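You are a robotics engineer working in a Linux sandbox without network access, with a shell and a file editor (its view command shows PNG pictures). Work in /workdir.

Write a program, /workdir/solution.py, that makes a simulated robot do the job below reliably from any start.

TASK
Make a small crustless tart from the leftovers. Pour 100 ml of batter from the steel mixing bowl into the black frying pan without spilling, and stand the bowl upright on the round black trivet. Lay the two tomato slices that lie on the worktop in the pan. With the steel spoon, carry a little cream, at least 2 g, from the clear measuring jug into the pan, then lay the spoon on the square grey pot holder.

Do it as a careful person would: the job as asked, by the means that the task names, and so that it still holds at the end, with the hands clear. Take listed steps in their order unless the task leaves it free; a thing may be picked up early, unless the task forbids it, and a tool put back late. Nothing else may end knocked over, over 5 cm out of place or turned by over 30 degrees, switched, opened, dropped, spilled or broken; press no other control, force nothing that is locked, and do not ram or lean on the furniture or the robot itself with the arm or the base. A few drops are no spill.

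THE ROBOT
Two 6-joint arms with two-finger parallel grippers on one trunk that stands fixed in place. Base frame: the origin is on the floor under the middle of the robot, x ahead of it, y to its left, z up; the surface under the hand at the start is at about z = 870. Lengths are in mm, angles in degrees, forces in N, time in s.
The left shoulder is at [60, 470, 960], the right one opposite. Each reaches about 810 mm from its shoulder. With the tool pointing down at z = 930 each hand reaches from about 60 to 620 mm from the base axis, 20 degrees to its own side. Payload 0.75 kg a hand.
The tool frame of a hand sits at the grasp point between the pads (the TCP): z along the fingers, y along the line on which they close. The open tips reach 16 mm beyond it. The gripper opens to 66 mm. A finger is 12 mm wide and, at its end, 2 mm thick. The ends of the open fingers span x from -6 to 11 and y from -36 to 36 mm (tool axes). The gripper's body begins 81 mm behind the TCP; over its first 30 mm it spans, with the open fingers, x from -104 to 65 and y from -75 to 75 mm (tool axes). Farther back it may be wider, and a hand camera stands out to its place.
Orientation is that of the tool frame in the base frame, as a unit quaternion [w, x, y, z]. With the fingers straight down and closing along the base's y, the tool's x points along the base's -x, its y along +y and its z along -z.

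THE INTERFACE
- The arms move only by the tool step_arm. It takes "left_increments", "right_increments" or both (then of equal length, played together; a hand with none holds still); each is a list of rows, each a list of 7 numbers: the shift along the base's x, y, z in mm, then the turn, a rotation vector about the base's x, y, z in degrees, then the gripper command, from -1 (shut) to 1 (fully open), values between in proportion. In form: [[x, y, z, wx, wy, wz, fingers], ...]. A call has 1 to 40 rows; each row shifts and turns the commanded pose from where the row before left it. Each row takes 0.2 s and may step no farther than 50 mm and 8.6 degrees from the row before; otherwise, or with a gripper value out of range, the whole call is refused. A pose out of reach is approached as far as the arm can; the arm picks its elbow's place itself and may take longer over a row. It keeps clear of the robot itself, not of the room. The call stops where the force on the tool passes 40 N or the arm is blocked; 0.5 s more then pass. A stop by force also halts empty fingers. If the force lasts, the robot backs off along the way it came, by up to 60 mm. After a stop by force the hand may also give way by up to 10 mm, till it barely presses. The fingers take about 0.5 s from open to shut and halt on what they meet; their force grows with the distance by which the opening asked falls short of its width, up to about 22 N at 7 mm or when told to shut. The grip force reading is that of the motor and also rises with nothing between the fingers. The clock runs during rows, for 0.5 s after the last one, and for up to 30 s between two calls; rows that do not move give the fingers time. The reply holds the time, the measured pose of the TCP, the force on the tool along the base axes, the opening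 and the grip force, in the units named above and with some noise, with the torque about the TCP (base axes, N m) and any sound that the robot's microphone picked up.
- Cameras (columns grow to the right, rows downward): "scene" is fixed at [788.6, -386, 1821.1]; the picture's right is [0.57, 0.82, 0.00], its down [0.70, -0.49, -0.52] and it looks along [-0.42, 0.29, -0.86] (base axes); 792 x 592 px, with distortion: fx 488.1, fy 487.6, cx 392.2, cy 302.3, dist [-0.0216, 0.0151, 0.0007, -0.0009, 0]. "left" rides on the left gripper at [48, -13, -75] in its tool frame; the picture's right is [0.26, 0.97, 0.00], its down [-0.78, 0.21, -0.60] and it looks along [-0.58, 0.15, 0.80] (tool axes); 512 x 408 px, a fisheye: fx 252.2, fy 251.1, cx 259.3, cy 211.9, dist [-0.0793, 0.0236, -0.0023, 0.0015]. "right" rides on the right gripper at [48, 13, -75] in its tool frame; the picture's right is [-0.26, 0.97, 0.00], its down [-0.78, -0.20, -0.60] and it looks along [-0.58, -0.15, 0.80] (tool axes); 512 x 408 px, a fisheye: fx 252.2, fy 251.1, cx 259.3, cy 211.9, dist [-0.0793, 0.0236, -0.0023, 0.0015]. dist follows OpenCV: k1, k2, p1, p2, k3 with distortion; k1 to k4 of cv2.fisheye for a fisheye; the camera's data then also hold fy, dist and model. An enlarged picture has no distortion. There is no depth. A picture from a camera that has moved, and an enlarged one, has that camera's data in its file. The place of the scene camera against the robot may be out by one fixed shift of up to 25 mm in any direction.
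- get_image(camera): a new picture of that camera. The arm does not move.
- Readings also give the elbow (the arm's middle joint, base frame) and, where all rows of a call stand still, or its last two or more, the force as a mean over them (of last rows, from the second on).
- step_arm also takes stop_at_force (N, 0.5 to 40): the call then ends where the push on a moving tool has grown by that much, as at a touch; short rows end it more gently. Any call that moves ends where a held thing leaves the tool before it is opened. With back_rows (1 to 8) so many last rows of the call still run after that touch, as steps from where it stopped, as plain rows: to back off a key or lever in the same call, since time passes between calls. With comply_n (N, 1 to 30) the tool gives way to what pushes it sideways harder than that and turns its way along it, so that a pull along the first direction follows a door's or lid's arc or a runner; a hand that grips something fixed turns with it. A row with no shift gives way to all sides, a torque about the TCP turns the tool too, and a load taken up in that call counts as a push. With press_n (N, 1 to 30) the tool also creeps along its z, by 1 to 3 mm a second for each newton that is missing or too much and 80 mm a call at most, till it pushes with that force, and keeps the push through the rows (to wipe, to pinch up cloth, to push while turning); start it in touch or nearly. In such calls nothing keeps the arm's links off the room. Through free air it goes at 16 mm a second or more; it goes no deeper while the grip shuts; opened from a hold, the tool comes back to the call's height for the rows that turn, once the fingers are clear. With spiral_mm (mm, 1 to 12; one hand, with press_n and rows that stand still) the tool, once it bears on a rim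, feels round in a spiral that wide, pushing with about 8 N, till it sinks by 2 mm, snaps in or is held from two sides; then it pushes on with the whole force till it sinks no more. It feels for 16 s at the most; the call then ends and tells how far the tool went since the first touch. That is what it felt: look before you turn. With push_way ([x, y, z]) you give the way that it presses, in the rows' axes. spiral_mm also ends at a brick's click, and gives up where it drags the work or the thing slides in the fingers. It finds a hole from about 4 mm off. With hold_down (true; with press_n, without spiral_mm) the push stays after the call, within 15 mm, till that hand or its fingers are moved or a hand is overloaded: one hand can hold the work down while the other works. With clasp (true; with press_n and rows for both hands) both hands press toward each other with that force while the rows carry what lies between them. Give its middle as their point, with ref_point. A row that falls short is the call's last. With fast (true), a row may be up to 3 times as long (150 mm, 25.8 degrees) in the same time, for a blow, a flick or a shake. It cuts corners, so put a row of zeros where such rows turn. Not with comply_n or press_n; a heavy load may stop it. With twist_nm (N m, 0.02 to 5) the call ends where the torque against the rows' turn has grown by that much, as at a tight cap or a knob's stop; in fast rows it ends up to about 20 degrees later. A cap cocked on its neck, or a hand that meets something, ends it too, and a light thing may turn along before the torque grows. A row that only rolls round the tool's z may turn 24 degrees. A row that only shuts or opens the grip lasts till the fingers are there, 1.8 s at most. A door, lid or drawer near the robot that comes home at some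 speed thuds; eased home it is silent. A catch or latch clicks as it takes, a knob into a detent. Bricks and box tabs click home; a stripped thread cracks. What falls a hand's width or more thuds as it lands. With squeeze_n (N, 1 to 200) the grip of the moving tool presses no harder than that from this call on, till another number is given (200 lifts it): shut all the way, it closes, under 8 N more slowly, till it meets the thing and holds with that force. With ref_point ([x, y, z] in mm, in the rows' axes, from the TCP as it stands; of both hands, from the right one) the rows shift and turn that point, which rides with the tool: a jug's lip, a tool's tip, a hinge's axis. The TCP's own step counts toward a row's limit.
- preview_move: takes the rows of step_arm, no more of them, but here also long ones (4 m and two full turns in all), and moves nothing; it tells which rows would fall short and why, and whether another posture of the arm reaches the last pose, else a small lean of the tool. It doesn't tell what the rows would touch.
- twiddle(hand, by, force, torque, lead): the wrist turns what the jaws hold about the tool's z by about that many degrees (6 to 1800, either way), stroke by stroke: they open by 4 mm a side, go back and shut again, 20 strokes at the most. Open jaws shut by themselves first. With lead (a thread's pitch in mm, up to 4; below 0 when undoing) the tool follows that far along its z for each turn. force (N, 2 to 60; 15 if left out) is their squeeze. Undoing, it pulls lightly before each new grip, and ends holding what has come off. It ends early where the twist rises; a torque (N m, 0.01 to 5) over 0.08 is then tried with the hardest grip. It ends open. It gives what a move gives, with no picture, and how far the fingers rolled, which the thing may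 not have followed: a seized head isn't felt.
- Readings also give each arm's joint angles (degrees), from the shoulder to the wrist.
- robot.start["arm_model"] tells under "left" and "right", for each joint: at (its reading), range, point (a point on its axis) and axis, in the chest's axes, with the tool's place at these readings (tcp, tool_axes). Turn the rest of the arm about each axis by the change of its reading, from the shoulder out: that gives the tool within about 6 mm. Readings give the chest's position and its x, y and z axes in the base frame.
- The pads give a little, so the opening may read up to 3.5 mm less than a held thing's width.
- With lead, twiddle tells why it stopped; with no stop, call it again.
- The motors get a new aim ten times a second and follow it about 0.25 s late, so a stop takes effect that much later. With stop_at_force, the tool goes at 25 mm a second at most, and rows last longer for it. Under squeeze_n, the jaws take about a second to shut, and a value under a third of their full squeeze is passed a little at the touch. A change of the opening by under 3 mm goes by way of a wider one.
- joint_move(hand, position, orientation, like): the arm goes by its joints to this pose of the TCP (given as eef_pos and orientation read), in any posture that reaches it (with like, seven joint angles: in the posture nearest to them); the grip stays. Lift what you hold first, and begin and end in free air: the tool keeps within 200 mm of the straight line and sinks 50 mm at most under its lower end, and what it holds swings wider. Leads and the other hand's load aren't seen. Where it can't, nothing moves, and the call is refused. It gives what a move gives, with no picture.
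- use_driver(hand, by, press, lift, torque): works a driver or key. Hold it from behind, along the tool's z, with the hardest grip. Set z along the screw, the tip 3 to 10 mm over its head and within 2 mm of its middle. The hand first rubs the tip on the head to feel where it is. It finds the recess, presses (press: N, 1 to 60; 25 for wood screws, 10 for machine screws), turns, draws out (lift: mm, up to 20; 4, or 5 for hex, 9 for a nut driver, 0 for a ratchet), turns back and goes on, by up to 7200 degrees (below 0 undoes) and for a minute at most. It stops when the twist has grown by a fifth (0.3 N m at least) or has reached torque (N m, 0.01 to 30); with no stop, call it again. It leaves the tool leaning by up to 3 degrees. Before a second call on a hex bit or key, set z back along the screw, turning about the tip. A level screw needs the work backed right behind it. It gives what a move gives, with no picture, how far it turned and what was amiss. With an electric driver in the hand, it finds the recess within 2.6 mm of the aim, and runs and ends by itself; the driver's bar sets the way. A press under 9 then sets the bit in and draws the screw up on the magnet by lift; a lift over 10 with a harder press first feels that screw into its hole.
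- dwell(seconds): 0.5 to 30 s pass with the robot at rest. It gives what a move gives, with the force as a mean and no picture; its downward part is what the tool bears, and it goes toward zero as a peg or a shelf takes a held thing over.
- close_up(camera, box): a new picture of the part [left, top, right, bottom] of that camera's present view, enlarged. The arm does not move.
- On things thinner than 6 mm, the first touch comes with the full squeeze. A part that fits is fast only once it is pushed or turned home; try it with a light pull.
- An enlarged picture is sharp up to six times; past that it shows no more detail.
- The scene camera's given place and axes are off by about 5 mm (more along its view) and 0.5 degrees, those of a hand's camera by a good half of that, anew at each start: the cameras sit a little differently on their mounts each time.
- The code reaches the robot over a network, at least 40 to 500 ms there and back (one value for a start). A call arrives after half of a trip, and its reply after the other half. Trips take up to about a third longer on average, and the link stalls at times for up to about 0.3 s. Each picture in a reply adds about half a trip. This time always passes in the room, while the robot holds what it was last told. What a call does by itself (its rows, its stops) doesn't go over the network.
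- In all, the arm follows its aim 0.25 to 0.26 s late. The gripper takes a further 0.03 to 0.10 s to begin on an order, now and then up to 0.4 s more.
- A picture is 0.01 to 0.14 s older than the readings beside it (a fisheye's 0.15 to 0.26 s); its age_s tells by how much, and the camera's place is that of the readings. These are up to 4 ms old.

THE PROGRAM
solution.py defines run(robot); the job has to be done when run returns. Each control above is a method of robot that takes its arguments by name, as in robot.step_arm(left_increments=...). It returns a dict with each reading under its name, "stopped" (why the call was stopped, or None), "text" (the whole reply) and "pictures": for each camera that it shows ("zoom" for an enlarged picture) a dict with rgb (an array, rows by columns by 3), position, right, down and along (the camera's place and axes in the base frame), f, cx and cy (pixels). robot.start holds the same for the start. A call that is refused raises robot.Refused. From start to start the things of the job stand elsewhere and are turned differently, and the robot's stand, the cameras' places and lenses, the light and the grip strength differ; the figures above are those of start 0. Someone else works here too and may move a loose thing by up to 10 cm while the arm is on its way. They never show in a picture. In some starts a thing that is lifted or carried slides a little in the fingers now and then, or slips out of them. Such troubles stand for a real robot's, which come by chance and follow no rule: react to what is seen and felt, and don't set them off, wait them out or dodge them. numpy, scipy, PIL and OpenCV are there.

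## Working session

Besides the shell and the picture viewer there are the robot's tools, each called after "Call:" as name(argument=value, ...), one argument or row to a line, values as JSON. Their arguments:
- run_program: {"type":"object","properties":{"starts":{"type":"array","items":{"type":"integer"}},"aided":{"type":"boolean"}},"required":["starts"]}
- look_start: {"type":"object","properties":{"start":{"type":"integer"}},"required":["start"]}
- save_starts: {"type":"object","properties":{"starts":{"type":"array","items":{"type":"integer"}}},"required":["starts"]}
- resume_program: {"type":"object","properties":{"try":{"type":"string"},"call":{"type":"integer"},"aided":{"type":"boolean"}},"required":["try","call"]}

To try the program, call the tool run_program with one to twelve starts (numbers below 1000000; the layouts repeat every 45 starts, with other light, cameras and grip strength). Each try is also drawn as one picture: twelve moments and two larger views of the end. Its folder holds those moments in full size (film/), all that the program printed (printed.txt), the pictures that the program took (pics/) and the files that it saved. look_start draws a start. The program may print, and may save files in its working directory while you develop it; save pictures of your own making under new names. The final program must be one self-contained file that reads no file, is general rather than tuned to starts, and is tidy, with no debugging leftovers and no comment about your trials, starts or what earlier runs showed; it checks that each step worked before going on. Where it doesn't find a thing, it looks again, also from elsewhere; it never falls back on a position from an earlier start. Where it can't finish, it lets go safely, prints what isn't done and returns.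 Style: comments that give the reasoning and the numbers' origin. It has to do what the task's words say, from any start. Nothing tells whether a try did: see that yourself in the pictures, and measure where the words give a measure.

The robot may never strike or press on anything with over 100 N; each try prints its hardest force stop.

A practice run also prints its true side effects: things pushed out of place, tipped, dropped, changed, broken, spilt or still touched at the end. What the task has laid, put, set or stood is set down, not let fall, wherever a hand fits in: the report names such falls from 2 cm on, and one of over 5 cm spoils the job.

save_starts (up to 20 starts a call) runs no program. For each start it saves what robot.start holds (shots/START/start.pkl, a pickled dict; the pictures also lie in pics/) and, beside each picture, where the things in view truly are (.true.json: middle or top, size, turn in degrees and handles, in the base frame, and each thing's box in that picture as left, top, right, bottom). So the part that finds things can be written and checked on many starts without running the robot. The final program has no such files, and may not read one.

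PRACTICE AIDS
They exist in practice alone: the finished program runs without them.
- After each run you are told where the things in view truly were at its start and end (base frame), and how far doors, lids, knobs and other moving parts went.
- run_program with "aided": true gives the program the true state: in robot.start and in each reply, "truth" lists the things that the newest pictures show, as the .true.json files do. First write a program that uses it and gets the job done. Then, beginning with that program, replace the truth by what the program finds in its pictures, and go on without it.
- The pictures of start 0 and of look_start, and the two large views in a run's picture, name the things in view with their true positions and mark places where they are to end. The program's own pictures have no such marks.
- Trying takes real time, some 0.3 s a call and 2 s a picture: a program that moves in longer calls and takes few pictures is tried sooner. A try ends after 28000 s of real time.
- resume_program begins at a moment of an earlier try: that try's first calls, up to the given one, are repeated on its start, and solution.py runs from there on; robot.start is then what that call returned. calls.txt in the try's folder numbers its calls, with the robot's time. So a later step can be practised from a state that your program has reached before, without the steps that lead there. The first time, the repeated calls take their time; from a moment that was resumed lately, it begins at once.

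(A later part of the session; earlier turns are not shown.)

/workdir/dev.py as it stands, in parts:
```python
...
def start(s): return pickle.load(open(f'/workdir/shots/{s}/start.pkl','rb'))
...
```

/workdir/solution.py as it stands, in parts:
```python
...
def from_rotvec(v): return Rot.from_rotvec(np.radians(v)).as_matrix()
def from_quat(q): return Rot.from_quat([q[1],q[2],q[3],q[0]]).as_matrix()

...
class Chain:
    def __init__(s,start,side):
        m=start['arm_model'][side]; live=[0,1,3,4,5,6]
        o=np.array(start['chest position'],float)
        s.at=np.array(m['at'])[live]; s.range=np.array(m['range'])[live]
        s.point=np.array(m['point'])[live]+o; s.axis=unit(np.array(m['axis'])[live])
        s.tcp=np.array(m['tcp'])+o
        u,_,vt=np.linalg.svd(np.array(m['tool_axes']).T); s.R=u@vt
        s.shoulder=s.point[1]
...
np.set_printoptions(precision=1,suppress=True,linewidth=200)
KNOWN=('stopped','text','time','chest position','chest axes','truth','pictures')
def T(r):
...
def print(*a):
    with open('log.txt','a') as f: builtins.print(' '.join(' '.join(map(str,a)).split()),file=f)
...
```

```bash
cd /workdir && cat runs/039_start30/log.txt | cut -c1-170 | sed -n 1,200p | awk 'NR>58' 
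```

```text
[ 98.8 -0.7 115.6 77.8 -55.6 -156. ]
time: 91.2 left_eef_pos: [251.8, 146.0, 1100.6] left_orientation: [0.348, 0.005, 0.938, -0.006] left_contact_force: [-2.3, 8.2, -1.5] left_moment: [0.34, -0.05, 0.25] lef
r t=92.2 p [ 150.5 -1.1 1105.2] err [ -0.8 4.5 -13.6] [-1.8 0.1 -0. ] F [ 0.7 12.3 -0.9] w 43.0 0.1 q [ 99. 1. 116. 78. -55. -156.]
r t=93.1 p [ 150.5 -1.2 1105.2] err [ -0.8 4.4 -13.6] [-1.8 0.1 -0. ] F [ 0.4 10.9 -0.4] w 43.0 0.0 q [ 99. 1. 116. 78. -55. -156.]
l t=95.6 p [ 339.2 119.9 1079.8] err [-1.5 2.8 0.9] [ 0.5 -0.5 -1. ] F [ -9.7 17.6 -10.6] w 5.1 33.1 q [ 63. 20. 63. -26. 101. 98.]
l fix t=96.5 p [ 341. 117.4 1079. ] err [-1.3 3.1 0.9] [ 0.4 -0.9 -0.9] F [-10. 18.9 -11.3] w 5.1 33.1 q [ 62. 20. 62. -26. 101. 99.]
spoon ([326.0, 107.0, 1077.0], 40.0, 17, [1028.0, 1126.0]) real [ 340.3 120.3 1080. ]
r t=98.6 p [ 179. 18.1 1069. ] err [-1.4 -2.9 -6.4] [-0.8 0.4 -0.4] F [ -1.9 -11.1 0.1] w 43.0 0.0 q [ 94. 7. 115. 71. -52. -147.]
r t=100.2 p [ 182.5 23.7 1125.5] err [ -0.2 4.1 -23.1] [-2.8 -0.1 -0.1] F [-2. 1.7 -8.1] w 43.0 0.1 q [ 93. 3. 108. 80. -50. -163.]
r t=101.7 p [ 181.3 20. 1111.2] err [-0.2 -0.4 -0.9] [-0.2 0.2 0.1] F [-0.4 0.5 6.4] w 43.0 0.1 q [ 93. 4. 111. 75. -50. -155.]
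r t=104.1 p [ 219.3 49.9 1098.1] err [-0.1 -2.4 -7.4] [-1. 0.2 -0.2] F [ -2.8 -14.5 -0.9] w 43.0 0.0 q [ 87. 10. 105. 72. -45. -154.]
r t=105.0 p [ 219.6 53.3 1103.3] err [ 0.3 -1.9 -7.9] [-0.8 0.2 -0.1] F [ -1.3 -13.2 -2.6] w 43.0 0.0 q [ 87. 10. 104. 73. -45. -155.]
r grip t=106.9 p [ 220. 54.3 1100.4] err [ 0.7 -0.9 -10.8] [-1.1 0.5 -0.3] F [ 0.2 -11.8 -0.4] w 2.1 32.9 q [ 87. 10. 104. 73. -45. -155.]
l grip t=109.0 p [ 342.7 117.3 1080.1] err [0.4 3. 2. ] [ 0.3 -0.9 -0.5] F [-0.2 1.6 -1.6] w 40.2 0.1 q [ 62. 21. 62. -26. 101. 99.]
l t=110.4 p [ 319.9 96.6 1143. ] err [0.3 1.4 1.5] [ 0.2 -0.7 -0.6] F [ -8.9 24. -15.2] w 40.2 0.0 q [ 66. 29. 36. -28. 119. 94.]
spoon ([328.0, 107.0, 1077.0], 40.0, 14, [1034.0, 1120.0]) real [ 240. 37.1 1096.3]
```

```bash
cd /workdir && mkdir -p part dv
cat > part/a_geom.py <<'EOF'
import copy

import cv2
import numpy as np
from scipy.optimize import least_squares
from scipy.spatial.transform import Rotation

# ---------------------------------------------------------------------------
# Geometry (mm and degrees, base frame)
# ---------------------------------------------------------------------------

X, Y, Z = np.eye(3)
DOWN = np.diag([-1.0, 1.0, -1.0])  # fingers straight down, closing along y


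def norm(v):
    return np.linalg.norm(v, axis=-1)


def unit(v):
    v = np.asarray(v, float)
    return v / (norm(v)[..., None] + 1e-12)


def spin(vector):
    """Rotation matrix of a rotation vector."""
    return Rotation.from_rotvec(np.radians(vector)).as_matrix()


def spin_of(matrix):
    return np.degrees(Rotation.from_matrix(matrix).as_rotvec())


def way(heading):
    """Level unit vector(s) with that heading; 0 is x and 90 is y."""
    a = np.radians(heading)
    return np.stack([np.cos(a), np.sin(a), np.zeros_like(a)], -1)


def heading_of(v):
    return np.degrees(np.arctan2(v[1], v[0]))


def wrap(angle):
    return (angle + 180) % 360 - 180


def at_height(point, z):
    return np.array([point[0], point[1], z], float)


def axes(along, closing):
    """Tool axes with the fingers along one direction, closing near another."""
    z = unit(along)
    y = unit(closing - z * (z @ closing))
    return np.column_stack([np.cross(y, z), y, z])


class Pose:
    """A place p with axes R. `@` chains poses or maps points; `+` shifts."""

    def __init__(self, p=(0, 0, 0), R=np.eye(3)):
        self.p, self.R = np.array(p, float), R
        self.x, self.y, self.z = R.T

    def __matmul__(self, other):
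        if isinstance(other, Pose):
            return Pose(self @ other.p, self.R @ other.R)
        return np.asarray(other, float) @ self.R.T + self.p

    def __add__(self, shift):
        return Pose(self.p + shift, self.R)

    def inverse(self):
        return Pose(-self.p @ self.R, self.R.T)

    def back(self, distance):
        return self + -distance * self.z

    def turned(self, vector, pivot):
        R = spin(vector)
        return Pose(pivot + R @ (self.p - pivot), R @ self.R)

    def stepped(self, step):
        """This pose after a step as step_arm takes it: shift, then turn."""
        return Pose(self.p + step[:3], spin(step[3:]) @ self.R)

    def step_to(self, other):
        return np.r_[other.p - self.p, spin_of(other.R @ self.R.T)]


class Chain:
    """Kinematics of one arm, from the model that the robot gives of itself."""

    JOINTS = [0, 1, 3, 4, 5, 6]  # the third of the seven readings is no joint

    def __init__(self, start, side):
        model = start["arm_model"][side]
        chest = Pose(start["chest position"], np.array(start["chest axes"]).T)
        self.at = np.array(model["at"])[self.JOINTS]
        self.points = chest @ np.array(model["point"])[self.JOINTS]
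        self.axes = unit(np.array(model["axis"])[self.JOINTS] @ chest.R.T)
        tool = Rotation.from_matrix(chest.R @ np.array(model["tool_axes"]).T)
        self.tool = Pose(chest @ model["tcp"], tool.as_matrix())
        self.shoulder = self.points[1]
        # At a joint's stop the robot silently resets its commanded pose, so
        # keep off the stops. The elbow is stretched out at a reading of 11.
        self.low, self.high = (np.array(model["range"])[self.JOINTS] + [2, -2]).T
        self.low[2] = 18

    def forward(self, q):
        """The tool's pose, and its step for one degree of each joint."""
        R, t, points, directions = np.eye(3), np.zeros(3), [], []
        turns = spin(self.axes * (q - self.at)[:, None])
        for point, axis, turn in zip(self.points, self.axes, turns):
            points.append(R @ point + t)
            directions.append(R @ axis)
            t, R = t + R @ (point - turn @ point), R @ turn
        tool = Pose(t, R) @ self.tool
        shifts = np.radians(np.cross(directions, tool.p - points))
        return tool, np.hstack([shifts, directions]).T

    def solve(self, pose, q):
        """Joint angles near q for the pose, and by how many mm they miss it."""
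        scale = np.repeat([1, 3.5], 3)  # a degree is 3.5 mm at the wrist
        for _ in range(30):
            tool, jacobian = self.forward(q)
            miss, J = scale * tool.step_to(pose), scale[:, None] * jacobian
            change = J.T @ np.linalg.solve(J @ J.T + 0.01 * np.eye(6), miss)
            if norm(miss) < 0.05:
                break
            change *= min(1, 20 / np.abs(change).max())
            q = np.clip(q + change, self.low, self.high)
        return q, norm(miss)
EOF
cat > part/b_arm.py <<'EOF'


# ---------------------------------------------------------------------------
# Arms
# ---------------------------------------------------------------------------

class Trouble(Exception):
    """A step of the job did not work."""


class Arm:
    """One arm. Its methods take and give true poses, not the motors' ones."""

    def __init__(self, robot, readings, side):
        self.robot, self.readings, self.side = robot, readings, side
        self.inward = 1 if side == "right" else -1  # sign of a turn to the middle
        self.chain = Chain(readings, side)
        self.shoulder = self.chain.shoulder
        self.offsets = np.zeros(6)  # true joint angles less the readings
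        self.mount = np.zeros(6)  # the camera's slip on its mount, in tool axes
        self.trim = np.zeros(6)  # added to the commands against sag and friction
        self.command = self.reading  # rows count from the last command
        self.fingers = 1.0

    @property
    def q(self):
        return np.array(self.readings[self.side + "_joint angles"])[Chain.JOINTS]

    @property
    def width(self):
        return self.readings[self.side + "_gripper_width"]

    @property
    def reading(self):
        w, x, y, z = self.readings[self.side + "_orientation"]
        R = Rotation.from_quat([x, y, z, w]).as_matrix()
        return Pose(self.readings[self.side + "_eef_pos"], R)

    @property
    def pose(self):
        read, true = (self.chain.forward(self.q + o)[0] for o in (0, self.offsets))
        return true @ read.inverse() @ self.reading

    def posture(self, pose, wrist=(0, 80, 0)):
        """True joint angles for a pose, elbow up, and by how much they miss."""
        heading = self.inward * heading_of(pose.back(200).p - self.shoulder)
        return self.chain.solve(pose, np.array([heading, 10, 80, *wrist], float))

    def send(self, steps, **options):
        """Runs the steps as rows; False if the robot stopped them."""
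        rows = [[*map(float, step), self.fingers] for step in steps]
        for first in range(0, len(rows), 40):
            options[self.side + "_increments"] = rows[first:first + 40]
            self.readings.update(self.robot.step_arm(**options))
            if self.readings["stopped"]:
                self.command, self.trim = self.reading, np.zeros(6)
                return False
        return True

    def follow(self, postures, speed, rate):
        """Goes through true joint angles at so many mm and degrees a row."""
        steps = []
        for q in postures:
            target = self.chain.forward(q - self.offsets)[0].stepped(self.trim)
            step = self.command.step_to(target)
            count = int(max(norm(step[:3]) / speed, norm(step[3:]) / rate)) + 1
            steps += [step / count] * count
            self.command = target
        return self.send(steps)

    def move(self, *poses, speed=20, rate=5):
        """Goes through the poses in straight lines."""
        q, postures = self.q + self.offsets, []
        for pose in poses:
            q, miss = self.chain.solve(pose, q)
            if miss > 8:
                raise Trouble(f"the {self.side} arm can't reach {pose.p.round()}")
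            postures.append(q)
        return self.follow(postures, speed, rate)

    def swing(self, pose, wrist=(0, 80, 0), speed=45, rate=8):
        """Goes joint by joint, which can't leave the arm's reach on the way."""
        goal, miss = self.posture(pose, wrist)
        if miss > 8:
            raise Trouble(f"the {self.side} arm can't reach {pose.p.round()}")
        self.trim = np.zeros(6)
        q = self.q + self.offsets
        if q[4] * goal[4] < 0:  # rows can't flip the wrist
            self.command = self.chain.forward(goal - self.offsets)[0]
            x, y, z, w = Rotation.from_matrix(self.command.R).as_quat().tolist()
            self.readings.update(self.robot.joint_move(
                hand=self.side, position=self.command.p.tolist(), orientation=[w, x, y, z],
                like=np.insert(goal - self.offsets, 2, 0).tolist()))
            return True
        count = int(np.abs(goal - q).max() / 15) + 2
        return self.follow(np.linspace(q, goal, count)[1:], speed, rate)

    def grip(self, opening, **options):
        self.fingers = float(np.clip(opening / 33 - 1, -1, 1))  # 66 mm is fully open
        self.send([np.zeros(6)], **options)

    def polar(self, heading, reach, z, lean=0, tilt=0, roll=0):
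        """A pose given from the shoulder, mirrored for the left arm."""
        s = self.inward
        R = spin(Z * s * heading) @ spin(-Y * lean) @ spin(X * s * tilt) @ spin(Z * s * roll)
        return Pose(at_height(self.shoulder + reach * way(s * heading), z), R @ DOWN)
EOF
cat > dv/rec.py <<'EOF'


# ---- development recorder
import pickle as _pk, time as _tm, builtins as _bi, traceback as _tb
np.set_printoptions(precision=1, suppress=True, linewidth=200)
def log(*a):
    with open('log.txt', 'a') as f: _bi.print(' '.join(' '.join(map(str, a)).split()), file=f)
def TT(r):
    d = {}
    for x in r.get('truth', []):
        n = x['name'].split()[-1]
        if n == 'slice': n = 'big' if x['size'][0] > 44 else 'small'
        if 'clear' in x['name']: n = 'clear'
        d[n] = x
    return d
class Rec:
    def __init__(s, robot):
        s._r = robot; s.start = robot.start; s.Refused = robot.Refused; s.n = 0; s._keep('start', {}, robot.start); s.t0 = _tm.process_time()
    def _keep(s, name, kw, r):
        r = dict(r)
        if r.get('pictures'):
            r['pictures'] = {k: {**p, 'rgb': cv2.imencode('.png', p['rgb'], [cv2.IMWRITE_PNG_COMPRESSION, 1])[1]} for k, p in r['pictures'].items()}
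        with open('rec.pkl', 'ab') as f: _pk.dump((name, kw, r), f)
    def __getattr__(s, name):
        def call(**kw):
            cpu = _tm.process_time() - s.t0
            r = getattr(s._r, name)(**kw); s.n += 1; s._keep(name, copy.deepcopy(kw), r)
            who = '/'.join(f.name for f in _tb.extract_stack()[:-1] if f.name not in ('<module>', 'run', 'send', 'follow', 'main'))[-50:]
            sides = [k for k in ('left', 'right') if k + '_increments' in kw or kw.get('hand') == k]
            txt = ' '.join(f"{k[0]} n{len(kw.get(k+'_increments', []))} {np.array(r[k+'_eef_pos'])} F{np.array(r[k+'_contact_force']).round().astype(int)} w{r[k+'_gripper_width']} q{np.delete(r[k+'_joint angles'], 2).round().astype(int)}" for k in sides)
            log(f"#{s.n} t{r.get('time')} {who} {txt or (name, kw)} {r.get('stopped') or ''}", f'cpu{cpu:.1f}' if cpu > 1 else '', [(k, v) for k, v in r.items() if k not in ('stopped', 'text', 'time', 'chest position', 'chest axes', 'truth', 'pictures') and 'allow' not in k and not k.startswith(('left_', 'right_'))] or '')
            s.t0 = _tm.process_time()
            return r
        return call
_run = run
def run(robot):
    _run(Rec(robot))
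EOF
cat > build.py <<'EOF'
import sys,glob
files=[a for a in sys.argv[1:] if a.startswith('part/')] or sorted(glob.glob('part/*.py'))
files+=[a for a in sys.argv[1:] if not a.startswith('part/')]
open('solution.py','w').write(''.join(open(f).read() for f in files))
EOF
cat > dv/survey.py <<'EOF'

POSES=[(45,400,1130,15,0,0),(45,560,1090,25,0,60),(45,540,1090,20,0,-60),(70,430,1120,15,-30,-30),(40,330,1200,35,0,0),(20,420,1120,10,30,30),(15,280,1130,0,0,0),
       (25,350,1090,10,0,-30),(60,400,1060,5,0,0),(30,520,1100,20,15,70),(42,600,1060,30,0,0)]
def run(robot):
    rd=dict(robot.start); A={s:Arm(robot,rd,s) for s in ('right','left')}
    park=lambda a:a.swing(a.polar(90,250,1120,10))
    for a in A.values(): park(a)
    robot.get_image(camera='scene')
    for a in A.values():
        a.fingers=-0.9
        for k,p in enumerate(POSES):
            if k==7: a.fingers=1.
            a.swing(a.polar(*p)); a.send([np.zeros(6)]); robot.get_image(camera=a.side)
        if a.side=='right':
            FL=axes(spin(-Y*7.5)@X,-Z); a.fingers=-0.9
            a.swing(a.polar(70,400,1150,30))
            for p,h,t in (((180,20,1105),40,15),((380,-230,1080),82,15),((420,-60,1060),82,28),((380,-200,1080),82,48)):
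                a.swing(Pose(p,spin(Z*h)@spin(Y*t)@FL),(75,-55,-155) if h==40 else tuple(a.q[3:])); a.send([np.zeros(6)]); robot.get_image(camera=a.side)
            a.swing(a.polar(70,400,1150,30))
        else:
            a.swing(Pose((340,120,1070),spin(Z*40)@spin(-Y*25)@DOWN)); a.send([np.zeros(6)]); robot.get_image(camera=a.side)
        park(a)
    robot.get_image(camera='scene')
EOF
python build.py dv/survey.py dv/rec.py && python -c "
import pickle
from solution import *
st=pickle.load(open('shots/0/start.pkl','rb'))
for sd in ('right','left'):
    a=Arm(None,st,sd)
    for p in POSES+[(90,250,1120,10)]: print(sd,p,*a.posture(a.polar(*p)))
print(a.posture(Pose((340,120,1070),spin(Z*40)@spin(-Y*25)@DOWN)))
a=Arm(None,st,'right');FL=axes(spin(-Y*7.5)@X,-Z);w=(75,-55,-155)
for p,h,t in (((180,20,1105),40,15),((380,-230,1080),82,15),((420,-60,1060),82,28),((380,-200,1080),82,48)):
    q,e=a.posture(Pose(p,spin(Z*h)@spin(Y*t)@FL),w); w=q[3:]; print(q,e)
"; grep -E "^r " runs/040_start30/log.txt | cut -c1-160 | head -14
```

```text
right (45, 400, 1130, 15, 0, 0) [45.  -0.9 78.9 -0.  87.  -0. ] 0.0006642058607128467
right (45, 560, 1090, 25, 0, 60) [ 45.   25.5  51.8  -0.   77.7 -60. ] 0.0007211271604847999
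right (45, 540, 1090, 20, 0, -60) [45.  24.8 51.6  0.  83.6 59.9] 0.000622094847825828
right (70, 430, 1120, 15, -30, -30) [ 84.5   7.9  74.7 -32.7  90.9  46.1] 0.012517885778336674
right (40, 330, 1200, 35, 0, 0) [ 40.  -23.6  93.1  -0.   75.5  -0. ] 0.0006059133454734585
right (20, 420, 1120, 10, 30, 30) [  5.7   9.   72.7  31.6  95.9 -43.1] 0.004446877585509679
right (15, 280, 1130, 0, 0, 0) [ 15.  -13.7  91.3  -0.  102.4  -0. ] 0.011393804051918808
right (25, 350, 1090, 10, 0, -30) [25.  -8.2 94.1  0.  84.1 29.9] 0.005752962764841034
right (60, 400, 1060, 5, 0, 0) [60.   4.5 84.7 -0.  85.9 -0. ] 0.0031204329460959375
right (30, 520, 1100, 20, 15, 70) [ 23.5  21.1  56.8  17.2  84.2 -78.2] 0.0008269747062128734
right (42, 600, 1060, 30, 0, 0) [42.  30.5 50.9 -0.  68.6 -0. ] 0.026157099180507914
right (90, 250, 1120, 10) [ 90.  -26.1 104.3  -0.   91.8  -0. ] 0.00043490289874647647
left (45, 400, 1130, 15, 0, 0) [45.  -0.9 78.9  0.  87.  -0. ] 0.0006621920467216411
left (45, 560, 1090, 25, 0, 60) [ 45.   25.5  51.8  -0.   77.7 -60. ] 0.0007178260891587846
left (45, 540, 1090, 20, 0, -60) [45.  24.9 51.5  0.  83.6 59.9] 0.0006248370392555017
left (70, 430, 1120, 15, -30, -30) [ 84.5   8.   74.7 -32.7  90.9  46.1] 0.012529139419079098
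left (40, 330, 1200, 35, 0, 0) [ 40.  -23.6  93.1  -0.   75.5  -0. ] 0.000603840036149911
left (20, 420, 1120, 10, 30, 30) [  5.6   9.   72.7  31.6  95.9 -43.1] 0.00442536906789816
left (15, 280, 1130, 0, 0, 0) [ 15.  -13.7  91.3   0.  102.4  -0. ] 0.011366412093613986
left (25, 350, 1090, 10, 0, -30) [25.  -8.2 94.1  0.  84.1 29.9] 0.005750687470480621
left (60, 400, 1060, 5, 0, 0) [60.   4.5 84.7  0.  85.9 -0. ] 0.0031038523034319756
left (30, 520, 1100, 20, 15, 70) [ 23.5  21.1  56.8  17.2  84.2 -78.2] 0.0008229914936258223
left (42, 600, 1060, 30, 0, 0) [42.  30.5 50.9 -0.  68.6 -0. ] 0.026368424495769895
left (90, 250, 1120, 10) [ 90.  -26.1 104.3   0.   91.8  -0. ] 0.00043342930752712794
(array([ 61.9,  20.2,  64. , -24.8, 100.2,  98.4]), np.float64(0.0003041227636967787))
[  95.     5.8  108.    82.3  -55.1 -156.2] 0.00030268091788176067
[  8.6  -3.7 125.2 -87.8 -72.  -30.9] 0.0052433323104908135
[ 33.9  12.6  98.9 -97.9 -44.7 -10.3] 0.0009249056126681117
[  21.8   -6.1  106.7 -130.8  -60.6   11.8] 0.00027962993543989876
r t=113.1 p [ 132.9 -22.2 1088. ] err [ -1.1 5.6 -16. ] [-2.1 0.2 -0. ] F [-2. 14.1 0.3] w 1.8 32.9 q [ 102. -1. 121. 79. -59. -154.]
r t=116.6 p [ 402. -226.2 1055.1] err [-2.7 0.6 -6.1] [-1. 0.6 -0.3] F [-11.7 -0.4 -0.2] w 1.8 33.2 q [ 8. 3. 120. -92. -73. -32.]
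r t=148.1 p [432.2 -19.8 991.5] err [-0.6 -5.8 -8.5] [-0.9 1. -0.2] F [-14. -15.7 2.2] w 1.8 33.2 q [ 37. 24. 94. -93. -42. -21.]
r t=151.3 p [ 407.8 -184.5 995.9] err [ 1.6 1.8 -17.9] [-1.2 1.6 -0.1] F [12.6 5.2 -1.1] w 1.8 33.8 q [ 15. 13. 120. -84. -69. -42.]
r t=154.5 p [ 426.7 -163.9 1048.9] err [ 1.3 -1.1 -15.9] [-0.8 1.3 -0.1] F [-7.9 -3.1 -0.6] w 1.8 33.2 q [ 26. 6. 96. -137. -57. 14.]
r t=159.2 p [ 407. -211. 1031.4] err [-0.6 -0.2 -4.3] [-1.3 0. 0.3] F [0.8 1.8 4.7] w 1.8 32.7 q [ 12. 4. 118. -98. -66. -29.]
r t=163.1 p [430.7 -19. 988.5] err [ -2.1 -5. -11.5] [-0.9 0.7 -0.3] F [-12.7 -13.8 0.5] w 1.8 33.3 q [ 38. 24. 95. -92. -41. -22.]
r t=166.3 p [ 406.5 -182.9 995.2] err [ 0.3 3.4 -18.6] [-1.2 1.7 -0.4] F [12.9 5.5 -0.2] w 1.8 32.9 q [ 15. 13. 120. -84. -68. -43.]
r t=169.5 p [ 425.9 -165.6 1047. ] err [ 0.5 -2.8 -17.8] [-1.3 1.4 -0.4] F [-4.5 -1.4 -2.1] w 1.8 33.0 q [ 26. 6. 96. -137. -57. 14.]
r t=174.1 p [ 406.6 -209.3 1031.6] err [-1. 1.5 -4.1] [-1.5 -0. 0.2] F [0.9 1.8 4.7] w 1.8 33.3 q [ 12. 4. 118. -98. -65. -29.]
r t=175.4 p [ 405.8 -226.2 1051.3] err [ 1.1 0.6 -9.9] [-1.1 0.5 -0. ] F [7.5 2.7 1. ] w 1.8 33.4 q [ 8. 4. 119. -92. -73. -33.]
r t=201.3 p [ 128.7 -27.4 1093.7] err [ 0.7 -2.6 -9.3] [-1.2 0.4 0.2] F [ 3.7 -11.2 -0.2] w 1.8 33.3 q [ 103. -2. 122. 78. -60. -152.]
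r t=203.0 p [ 216.8 49.7 1073.3] err [-1.8 -3.4 -9.6] [-1.2 0.6 -0.4] F [ -1.6 -13.2 -0.3] w 1.8 32.9 q [ 88. 12. 107. 70. -46. -150.]
r fix t=203.9 p [ 218.9 54. 1081.2] err [ -1.5 -2.6 -11.4] [-1.5 0.7 -0.4] F [ -2.6 -14.3 0.7] w 1.8 33.0 q [ 87. 12. 106. 69. -46. -150.]
```

Call:
run_program(
  starts=[0,2,3,12,14,19,23,30,36,40,8,24],
  aided=true,
)

```text
start 0: the program ran to its end; ended at 108 s after 89 calls; force stops 0; side effects: none; picture: runs/041_start0/film.png
truly, at the start (base frame, mm): steel mixing bowl middle [363.0, -321.0, 922.0], turned -89.0 degrees; frying pan middle [578.0, -30.0, 913.0], turned 0.0 degrees; trivet middle [600.0, -290.0, 879.0], turned -90.0 degrees; tomato slice middle [286.0, -58.0, 873.0], turned -126.0 degrees; tomato slice middle [261.0, 63.0, 873.0], turned -21.0 degrees; steel spoon middle [344.0, 146.0, 881.0], turned -1.0 degrees; measuring jug middle [440.0, 216.0, 942.0], turned -90.0 degrees; pot holder middle [387.0, 471.0, 876.0], turned -67.0 degrees
truly, at the end (base frame, mm): steel mixing bowl middle [363.0, -321.0, 922.0], turned -89.0 degrees; frying pan middle [578.0, -30.0, 913.0], turned 0.0 degrees; trivet middle [600.0, -290.0, 879.0], turned -90.0 degrees; tomato slice middle [286.0, -58.0, 873.0], turned -126.0 degrees; tomato slice middle [261.0, 63.0, 873.0], turned -21.0 degrees; steel spoon middle [344.0, 146.0, 881.0], turned -1.0 degrees; measuring jug middle [440.0, 216.0, 942.0], turned -90.0 degrees; pot holder middle [387.0, 471.0, 876.0], turned -67.0 degrees
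truly, parts that move: top worktop drawer slides from 0 (shut) to 475 (open) mm: 0 at the start, 0 to 0 on the way, 0 at the end; kitchen scale tare button slides from 0 (shut) to 2 (open) mm: -0 at the start, -0 to -0 on the way, -0 at the end

start 2: the program ran to its end; ended at 109 s after 89 calls; force stops 0; side effects: none; picture: runs/041_start2/film.png
truly, at the start (base frame, mm): steel mixing bowl middle [370.0, -386.0, 922.0], turned -99.0 degrees; frying pan middle [578.0, -30.0, 913.0], turned 0.0 degrees; trivet middle [638.0, -287.0, 879.0], turned 174.0 degrees; tomato slice middle [289.0, -156.0, 873.0], turned 103.0 degrees; tomato slice middle [259.0, -4.0, 873.0], turned -34.0 degrees; steel spoon middle [344.0, 146.0, 881.0], turned -1.0 degrees; measuring jug middle [440.0, 216.0, 942.0], turned -90.0 degrees; pot holder middle [320.0, 446.0, 876.0], turned -83.0 degrees
truly, at the end (base frame, mm): steel mixing bowl middle [370.0, -386.0, 922.0], turned -99.0 degrees; frying pan middle [578.0, -30.0, 913.0], turned 0.0 degrees; trivet middle [638.0, -287.0, 879.0], turned 174.0 degrees; tomato slice middle [289.0, -156.0, 873.0], turned 103.0 degrees; tomato slice middle [259.0, -4.0, 873.0], turned -34.0 degrees; steel spoon middle [344.0, 146.0, 881.0], turned -1.0 degrees; measuring jug middle [440.0, 216.0, 942.0], turned -90.0 degrees; pot holder middle [320.0, 446.0, 876.0], turned -83.0 degrees
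truly, parts that move: top worktop drawer slides from 0 (shut) to 475 (open) mm: 0 at the start, 0 to 0 on the way, 0 at the end; kitchen scale tare button slides from 0 (shut) to 2 (open) mm: -0 at the start, -0 to -0 on the way, -0 at the end

start 3: the program crashed; ended at 70 s after 50 calls; force stops 0; side effects: none; picture: runs/041_start3/film.png
truly, at the start (base frame, mm): steel mixing bowl middle [454.0, -352.0, 922.0], turned 111.0 degrees; frying pan middle [678.0, -30.0, 913.0], turned 0.0 degrees; trivet middle [723.0, -285.0, 879.0], turned 3.0 degrees; tomato slice middle [387.0, -81.0, 873.0], turned 153.0 degrees; tomato slice middle [406.0, 21.0, 873.0], turned -4.0 degrees; steel spoon middle [445.0, 152.0, 881.0], turned 0.0 degrees; measuring jug middle [526.0, 265.0, 942.0], turned 174.0 degrees; pot holder middle [436.0, 458.0, 876.0], turned -19.0 degrees
truly, at the end (base frame, mm): steel mixing bowl middle [454.0, -352.0, 922.0], turned 111.0 degrees; frying pan middle [678.0, -30.0, 913.0], turned 0.0 degrees; trivet middle [723.0, -285.0, 879.0], turned 3.0 degrees; tomato slice middle [387.0, -81.0, 873.0], turned 153.0 degrees; tomato slice middle [406.0, 21.0, 873.0], turned -4.0 degrees; steel spoon middle [445.0, 152.0, 881.0], turned 0.0 degrees; measuring jug middle [526.0, 265.0, 942.0], turned 174.0 degrees; pot holder middle [436.0, 458.0, 876.0], turned -19.0 degrees; whisk middle [755.0, -435.0, 897.0], turned 2.0 degrees
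truly, parts that move: top worktop drawer slides from 0 (shut) to 475 (open) mm: 0 at the start, 0 to 0 on the way, 0 at the end; kitchen scale tare button slides from 0 (shut) to 2 (open) mm: -0 at the start, -0 to -0 on the way, -0 at the end
Traceback (most recent call last):
  File "solution.py", line 300, in run
    _run(Rec(robot))
    ~~~~^^^^^^^^^^^^
  File "solution.py", line 259, in run
    a.swing(a.polar(70,400,1150,30))
    ~~~~~~~^^^^^^^^^^^^^^^^^^^^^^^^^
  File "solution.py", line 225, in swing
    self.readings.update(self.robot.joint_move(
                         ~~~~~~~~~~~~~~~~~~~~~^
  File "solution.py", line 290, in call
    r = getattr(s._r, name)(**kw); s.n += 1; s._keep(name, copy.deepcopy(kw), r)
Refused: it found no way there; nothing moved

start 12: the program ran to its end; ended at 118 s after 89 calls; force stops 0; side effects: none; picture: runs/041_start12/film.png
truly, at the start (base frame, mm): steel mixing bowl middle [380.0, -310.0, 922.0], turned -90.0 degrees; frying pan middle [578.0, -30.0, 913.0], turned 0.0 degrees; trivet middle [600.0, -290.0, 879.0], turned -90.0 degrees; tomato slice middle [269.0, -114.0, 873.0], turned -152.0 degrees; tomato slice middle [304.0, -18.0, 873.0], turned 164.0 degrees; steel spoon middle [344.0, 146.0, 881.0], turned -1.0 degrees; measuring jug middle [440.0, 216.0, 942.0], turned -90.0 degrees; pot holder middle [347.0, 449.0, 876.0], turned 51.0 degrees
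truly, at the end (base frame, mm): steel mixing bowl middle [380.0, -310.0, 922.0], turned -90.0 degrees; frying pan middle [578.0, -30.0, 913.0], turned 0.0 degrees; trivet middle [600.0, -290.0, 879.0], turned -90.0 degrees; tomato slice middle [269.0, -114.0, 873.0], turned -152.0 degrees; tomato slice middle [304.0, -18.0, 873.0], turned 164.0 degrees; steel spoon middle [344.0, 146.0, 881.0], turned -1.0 degrees; measuring jug middle [440.0, 216.0, 942.0], turned -90.0 degrees; pot holder middle [347.0, 449.0, 876.0], turned 51.0 degrees
truly, parts that move: top worktop drawer slides from 0 (shut) to 475 (open) mm: 0 at the start, 0 to 0 on the way, 0 at the end; kitchen scale tare button slides from 0 (shut) to 2 (open) mm: -0 at the start, -0 to -0 on the way, -0 at the end

start 14: the program ran to its end; ended at 120 s after 89 calls; force stops 0; side effects: none; picture: runs/041_start14/film.png
truly, at the start (base frame, mm): steel mixing bowl middle [325.0, -324.0, 922.0], turned -94.0 degrees; frying pan middle [578.0, 20.0, 913.0], turned 0.0 degrees; trivet middle [600.0, -240.0, 879.0], turned -90.0 degrees; tomato slice middle [294.0, -102.0, 873.0], turned -11.0 degrees; tomato slice middle [277.0, -8.0, 873.0], turned -165.0 degrees; steel spoon middle [345.0, 202.0, 881.0], turned 0.0 degrees; measuring jug middle [416.0, 314.0, 942.0], turned 177.0 degrees; pot holder middle [385.0, 529.0, 876.0], turned -164.0 degrees
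truly, at the end (base frame, mm): steel mixing bowl middle [325.0, -324.0, 922.0], turned -94.0 degrees; frying pan middle [578.0, 20.0, 913.0], turned 0.0 degrees; trivet middle [600.0, -240.0, 879.0], turned -90.0 degrees; tomato slice middle [294.0, -102.0, 873.0], turned -11.0 degrees; tomato slice middle [277.0, -8.0, 873.0], turned -165.0 degrees; steel spoon middle [345.0, 202.0, 881.0], turned 0.0 degrees; measuring jug middle [416.0, 314.0, 942.0], turned 177.0 degrees; pot holder middle [385.0, 529.0, 876.0], turned -164.0 degrees
truly, parts that move: top worktop drawer slides from 0 (shut) to 475 (open) mm: 0 at the start, 0 to 0 on the way, 0 at the end; kitchen scale tare button slides from 0 (shut) to 2 (open) mm: -0 at the start, -0 to -0 on the way, -0 at the end

start 19: the program ran to its end; ended at 111 s after 89 calls; force stops 0; side effects: none; picture: runs/041_start19/film.png
truly, at the start (base frame, mm): steel mixing bowl middle [468.0, -389.0, 922.0], turned -93.0 degrees; frying pan middle [678.0, -30.0, 913.0], turned 0.0 degrees; trivet middle [700.0, -290.0, 879.0], turned -90.0 degrees; tomato slice middle [391.0, -218.0, 873.0], turned -24.0 degrees; tomato slice middle [376.0, -91.0, 873.0], turned 27.0 degrees; steel spoon middle [444.0, 146.0, 881.0], turned -1.0 degrees; measuring jug middle [540.0, 216.0, 942.0], turned -90.0 degrees; pot holder middle [485.0, 415.0, 876.0], turned 171.0 degrees
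truly, at the end (base frame, mm): steel mixing bowl middle [468.0, -389.0, 922.0], turned -93.0 degrees; frying pan middle [678.0, -30.0, 913.0], turned 0.0 degrees; trivet middle [700.0, -290.0, 879.0], turned -90.0 degrees; tomato slice middle [391.0, -218.0, 873.0], turned -24.0 degrees; tomato slice middle [376.0, -91.0, 873.0], turned 27.0 degrees; steel spoon middle [444.0, 146.0, 881.0], turned -1.0 degrees; measuring jug middle [540.0, 216.0, 942.0], turned -90.0 degrees; pot holder middle [485.0, 415.0, 876.0], turned 171.0 degrees
truly, parts that move: top worktop drawer slides from 0 (shut) to 475 (open) mm: 0 at the start, 0 to 0 on the way, 0 at the end; kitchen scale tare button slides from 0 (shut) to 2 (open) mm: -0 at the start, -0 to -0 on the way, -0 at the end

start 23: the program ran to its end; ended at 119 s after 89 calls; force stops 0; side effects: none; picture: runs/041_start23/film.png
truly, at the start (base frame, mm): steel mixing bowl middle [358.0, -379.0, 922.0], turned 176.0 degrees; frying pan middle [578.0, -30.0, 913.0], turned 0.0 degrees; trivet middle [665.0, -292.0, 879.0], turned 87.0 degrees; tomato slice middle [280.0, -168.0, 873.0], turned -49.0 degrees; tomato slice middle [296.0, -76.0, 873.0], turned -122.0 degrees; steel spoon middle [345.0, 152.0, 881.0], turned 0.0 degrees; measuring jug middle [470.0, 280.0, 942.0], turned -179.0 degrees; pot holder middle [361.0, 463.0, 876.0], turned -174.0 degrees
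truly, at the end (base frame, mm): steel mixing bowl middle [358.0, -379.0, 922.0], turned 176.0 degrees; frying pan middle [578.0, -30.0, 913.0], turned 0.0 degrees; trivet middle [665.0, -292.0, 879.0], turned 87.0 degrees; tomato slice middle [280.0, -168.0, 873.0], turned -49.0 degrees; tomato slice middle [296.0, -76.0, 873.0], turned -122.0 degrees; steel spoon middle [345.0, 152.0, 881.0], turned 0.0 degrees; measuring jug middle [470.0, 280.0, 942.0], turned -179.0 degrees; pot holder middle [361.0, 463.0, 876.0], turned -174.0 degrees
truly, parts that move: top worktop drawer slides from 0 (shut) to 475 (open) mm: 0 at the start, 0 to 0 on the way, 0 at the end; kitchen scale tare button slides from 0 (shut) to 2 (open) mm: -0 at the start, -0 to -0 on the way, -0 at the end

start 30: the program ran to its end; ended at 126 s after 89 calls; force stops 0; side effects: none; picture: runs/041_start30/film.png
truly, at the start (base frame, mm): steel mixing bowl middle [338.0, -319.0, 922.0], turned 76.0 degrees; frying pan middle [578.0, -30.0, 913.0], turned 0.0 degrees; trivet middle [600.0, -290.0, 879.0], turned -90.0 degrees; tomato slice middle [269.0, -51.0, 873.0], turned -28.0 degrees; tomato slice middle [273.0, 80.0, 873.0], turned 45.0 degrees; steel spoon middle [344.0, 146.0, 881.0], turned -1.0 degrees; measuring jug middle [440.0, 216.0, 942.0], turned -90.0 degrees; pot holder middle [370.0, 448.0, 876.0], turned -41.0 degrees
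truly, at the end (base frame, mm): steel mixing bowl middle [338.0, -319.0, 922.0], turned 76.0 degrees; frying pan middle [578.0, -30.0, 913.0], turned 0.0 degrees; trivet middle [600.0, -290.0, 879.0], turned -90.0 degrees; tomato slice middle [269.0, -51.0, 873.0], turned -28.0 degrees; tomato slice middle [273.0, 80.0, 873.0], turned 45.0 degrees; steel spoon middle [344.0, 146.0, 881.0], turned -1.0 degrees; measuring jug middle [440.0, 216.0, 942.0], turned -90.0 degrees; pot holder middle [370.0, 448.0, 876.0], turned -41.0 degrees
truly, parts that move: top worktop drawer slides from 0 (shut) to 475 (open) mm: 0 at the start, 0 to 0 on the way, 0 at the end; kitchen scale tare button slides from 0 (shut) to 2 (open) mm: -0 at the start, -0 to -0 on the way, -0 at the end

start 36: the program ran to its end; ended at 148 s after 89 calls; force stops 0; side effects: none; picture: runs/041_start36/film.png
truly, at the start (base frame, mm): steel mixing bowl middle [445.0, -365.0, 922.0], turned -96.0 degrees; frying pan middle [678.0, -30.0, 913.0], turned 0.0 degrees; trivet middle [743.0, -295.0, 879.0], turned 91.0 degrees; tomato slice middle [386.0, -69.0, 873.0], turned -147.0 degrees; tomato slice middle [362.0, 14.0, 873.0], turned 22.0 degrees; steel spoon middle [444.0, 146.0, 881.0], turned -1.0 degrees; measuring jug middle [540.0, 216.0, 942.0], turned -90.0 degrees; pot holder middle [471.0, 487.0, 876.0], turned -47.0 degrees
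truly, at the end (base frame, mm): steel mixing bowl middle [445.0, -365.0, 922.0], turned -96.0 degrees; frying pan middle [678.0, -30.0, 913.0], turned 0.0 degrees; trivet middle [743.0, -295.0, 879.0], turned 91.0 degrees; tomato slice middle [386.0, -69.0, 873.0], turned -147.0 degrees; tomato slice middle [362.0, 14.0, 873.0], turned 22.0 degrees; steel spoon middle [444.0, 146.0, 881.0], turned -1.0 degrees; measuring jug middle [540.0, 216.0, 942.0], turned -90.0 degrees; pot holder middle [471.0, 487.0, 876.0], turned -47.0 degrees
truly, parts that move: top worktop drawer slides from 0 (shut) to 475 (open) mm: 0 at the start, 0 to 0 on the way, 0 at the end; kitchen scale tare button slides from 0 (shut) to 2 (open) mm: -0 at the start, -0 to -0 on the way, -0 at the end

start 40: the program ran to its end; ended at 121 s after 89 calls; force stops 0; side effects: none; picture: runs/041_start40/film.png
truly, at the start (base frame, mm): steel mixing bowl middle [418.0, -249.0, 922.0], turned -1.0 degrees; frying pan middle [628.0, 20.0, 913.0], turned 0.0 degrees; trivet middle [650.0, -240.0, 879.0], turned -90.0 degrees; tomato slice middle [328.0, -58.0, 873.0], turned 170.0 degrees; tomato slice middle [348.0, 130.0, 873.0], turned -95.0 degrees; steel spoon middle [394.0, 196.0, 881.0], turned -1.0 degrees; measuring jug middle [490.0, 266.0, 942.0], turned -90.0 degrees; pot holder middle [372.0, 474.0, 876.0], turned 1.0 degrees; kitchen scale tare button middle [344.0, -635.0, 889.0], slid to -0.0 (shut 0.0, open 2.0); kitchen scale middle [430.0, -580.0, 879.0], turned -90.0 degrees
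truly, at the end (base frame, mm): steel mixing bowl middle [418.0, -249.0, 922.0], turned -1.0 degrees; frying pan middle [628.0, 20.0, 913.0], turned 0.0 degrees; trivet middle [650.0, -240.0, 879.0], turned -90.0 degrees; tomato slice middle [328.0, -58.0, 873.0], turned 170.0 degrees; tomato slice middle [348.0, 130.0, 873.0], turned -95.0 degrees; steel spoon middle [394.0, 196.0, 881.0], turned -1.0 degrees; measuring jug middle [490.0, 266.0, 942.0], turned -90.0 degrees; pot holder middle [372.0, 474.0, 876.0], turned 1.0 degrees
truly, parts that move: kitchen scale tare button slides from 0 (shut) to 2 (open) mm: -0 at the start, -0 to -0 on the way, -0 at the end; top worktop drawer slides from 0 (shut) to 475 (open) mm: 0 at the start, 0 to 0 on the way, 0 at the end

start 8: the program ran to its end; ended at 134 s after 89 calls; force stops 0; side effects: none; picture: runs/041_start8/film.png
truly, at the start (base frame, mm): steel mixing bowl middle [344.0, -374.0, 922.0], turned 31.0 degrees; frying pan middle [578.0, -30.0, 913.0], turned 0.0 degrees; trivet middle [651.0, -296.0, 879.0], turned 179.0 degrees; tomato slice middle [298.0, -81.0, 873.0], turned -17.0 degrees; tomato slice middle [261.0, 26.0, 873.0], turned 166.0 degrees; steel spoon middle [344.0, 146.0, 881.0], turned -1.0 degrees; measuring jug middle [440.0, 216.0, 942.0], turned -90.0 degrees; pot holder middle [406.0, 408.0, 876.0], turned 97.0 degrees
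truly, at the end (base frame, mm): steel mixing bowl middle [344.0, -374.0, 922.0], turned 31.0 degrees; frying pan middle [578.0, -30.0, 913.0], turned 0.0 degrees; trivet middle [651.0, -296.0, 879.0], turned 179.0 degrees; tomato slice middle [298.0, -81.0, 873.0], turned -17.0 degrees; tomato slice middle [261.0, 26.0, 873.0], turned 166.0 degrees; steel spoon middle [344.0, 146.0, 881.0], turned -1.0 degrees; measuring jug middle [440.0, 216.0, 942.0], turned -90.0 degrees; pot holder middle [406.0, 408.0, 876.0], turned 97.0 degrees
truly, parts that move: top worktop drawer slides from 0 (shut) to 475 (open) mm: 0 at the start, 0 to 0 on the way, 0 at the end; kitchen scale tare button slides from 0 (shut) to 2 (open) mm: -0 at the start, -0 to -0 on the way, -0 at the end

start 24: the program ran to its end; ended at 139 s after 89 calls; force stops 0; side effects: none; picture: runs/041_start24/film.png
truly, at the start (base frame, mm): steel mixing bowl middle [446.0, -357.0, 922.0], turned -60.0 degrees; frying pan middle [678.0, -30.0, 913.0], turned 0.0 degrees; trivet middle [700.0, -290.0, 879.0], turned -90.0 degrees; tomato slice middle [360.0, -87.0, 873.0], turned 70.0 degrees; tomato slice middle [406.0, 6.0, 873.0], turned -162.0 degrees; steel spoon middle [444.0, 146.0, 881.0], turned -1.0 degrees; measuring jug middle [540.0, 216.0, 942.0], turned -90.0 degrees; pot holder middle [465.0, 483.0, 876.0], turned 81.0 degrees
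truly, at the end (base frame, mm): steel mixing bowl middle [446.0, -357.0, 922.0], turned -60.0 degrees; frying pan middle [678.0, -30.0, 913.0], turned 0.0 degrees; trivet middle [700.0, -290.0, 879.0], turned -90.0 degrees; tomato slice middle [360.0, -87.0, 873.0], turned 70.0 degrees; tomato slice middle [406.0, 6.0, 873.0], turned -162.0 degrees; steel spoon middle [444.0, 146.0, 881.0], turned -1.0 degrees; measuring jug middle [540.0, 216.0, 942.0], turned -90.0 degrees; pot holder middle [465.0, 483.0, 876.0], turned 81.0 degrees
truly, parts that move: top worktop drawer slides from 0 (shut) to 475 (open) mm: 0 at the start, 0 to 0 on the way, 0 at the end; kitchen scale tare button slides from 0 (shut) to 2 (open) mm: -0 at the start, -0 to -0 on the way, -0 at the end
```

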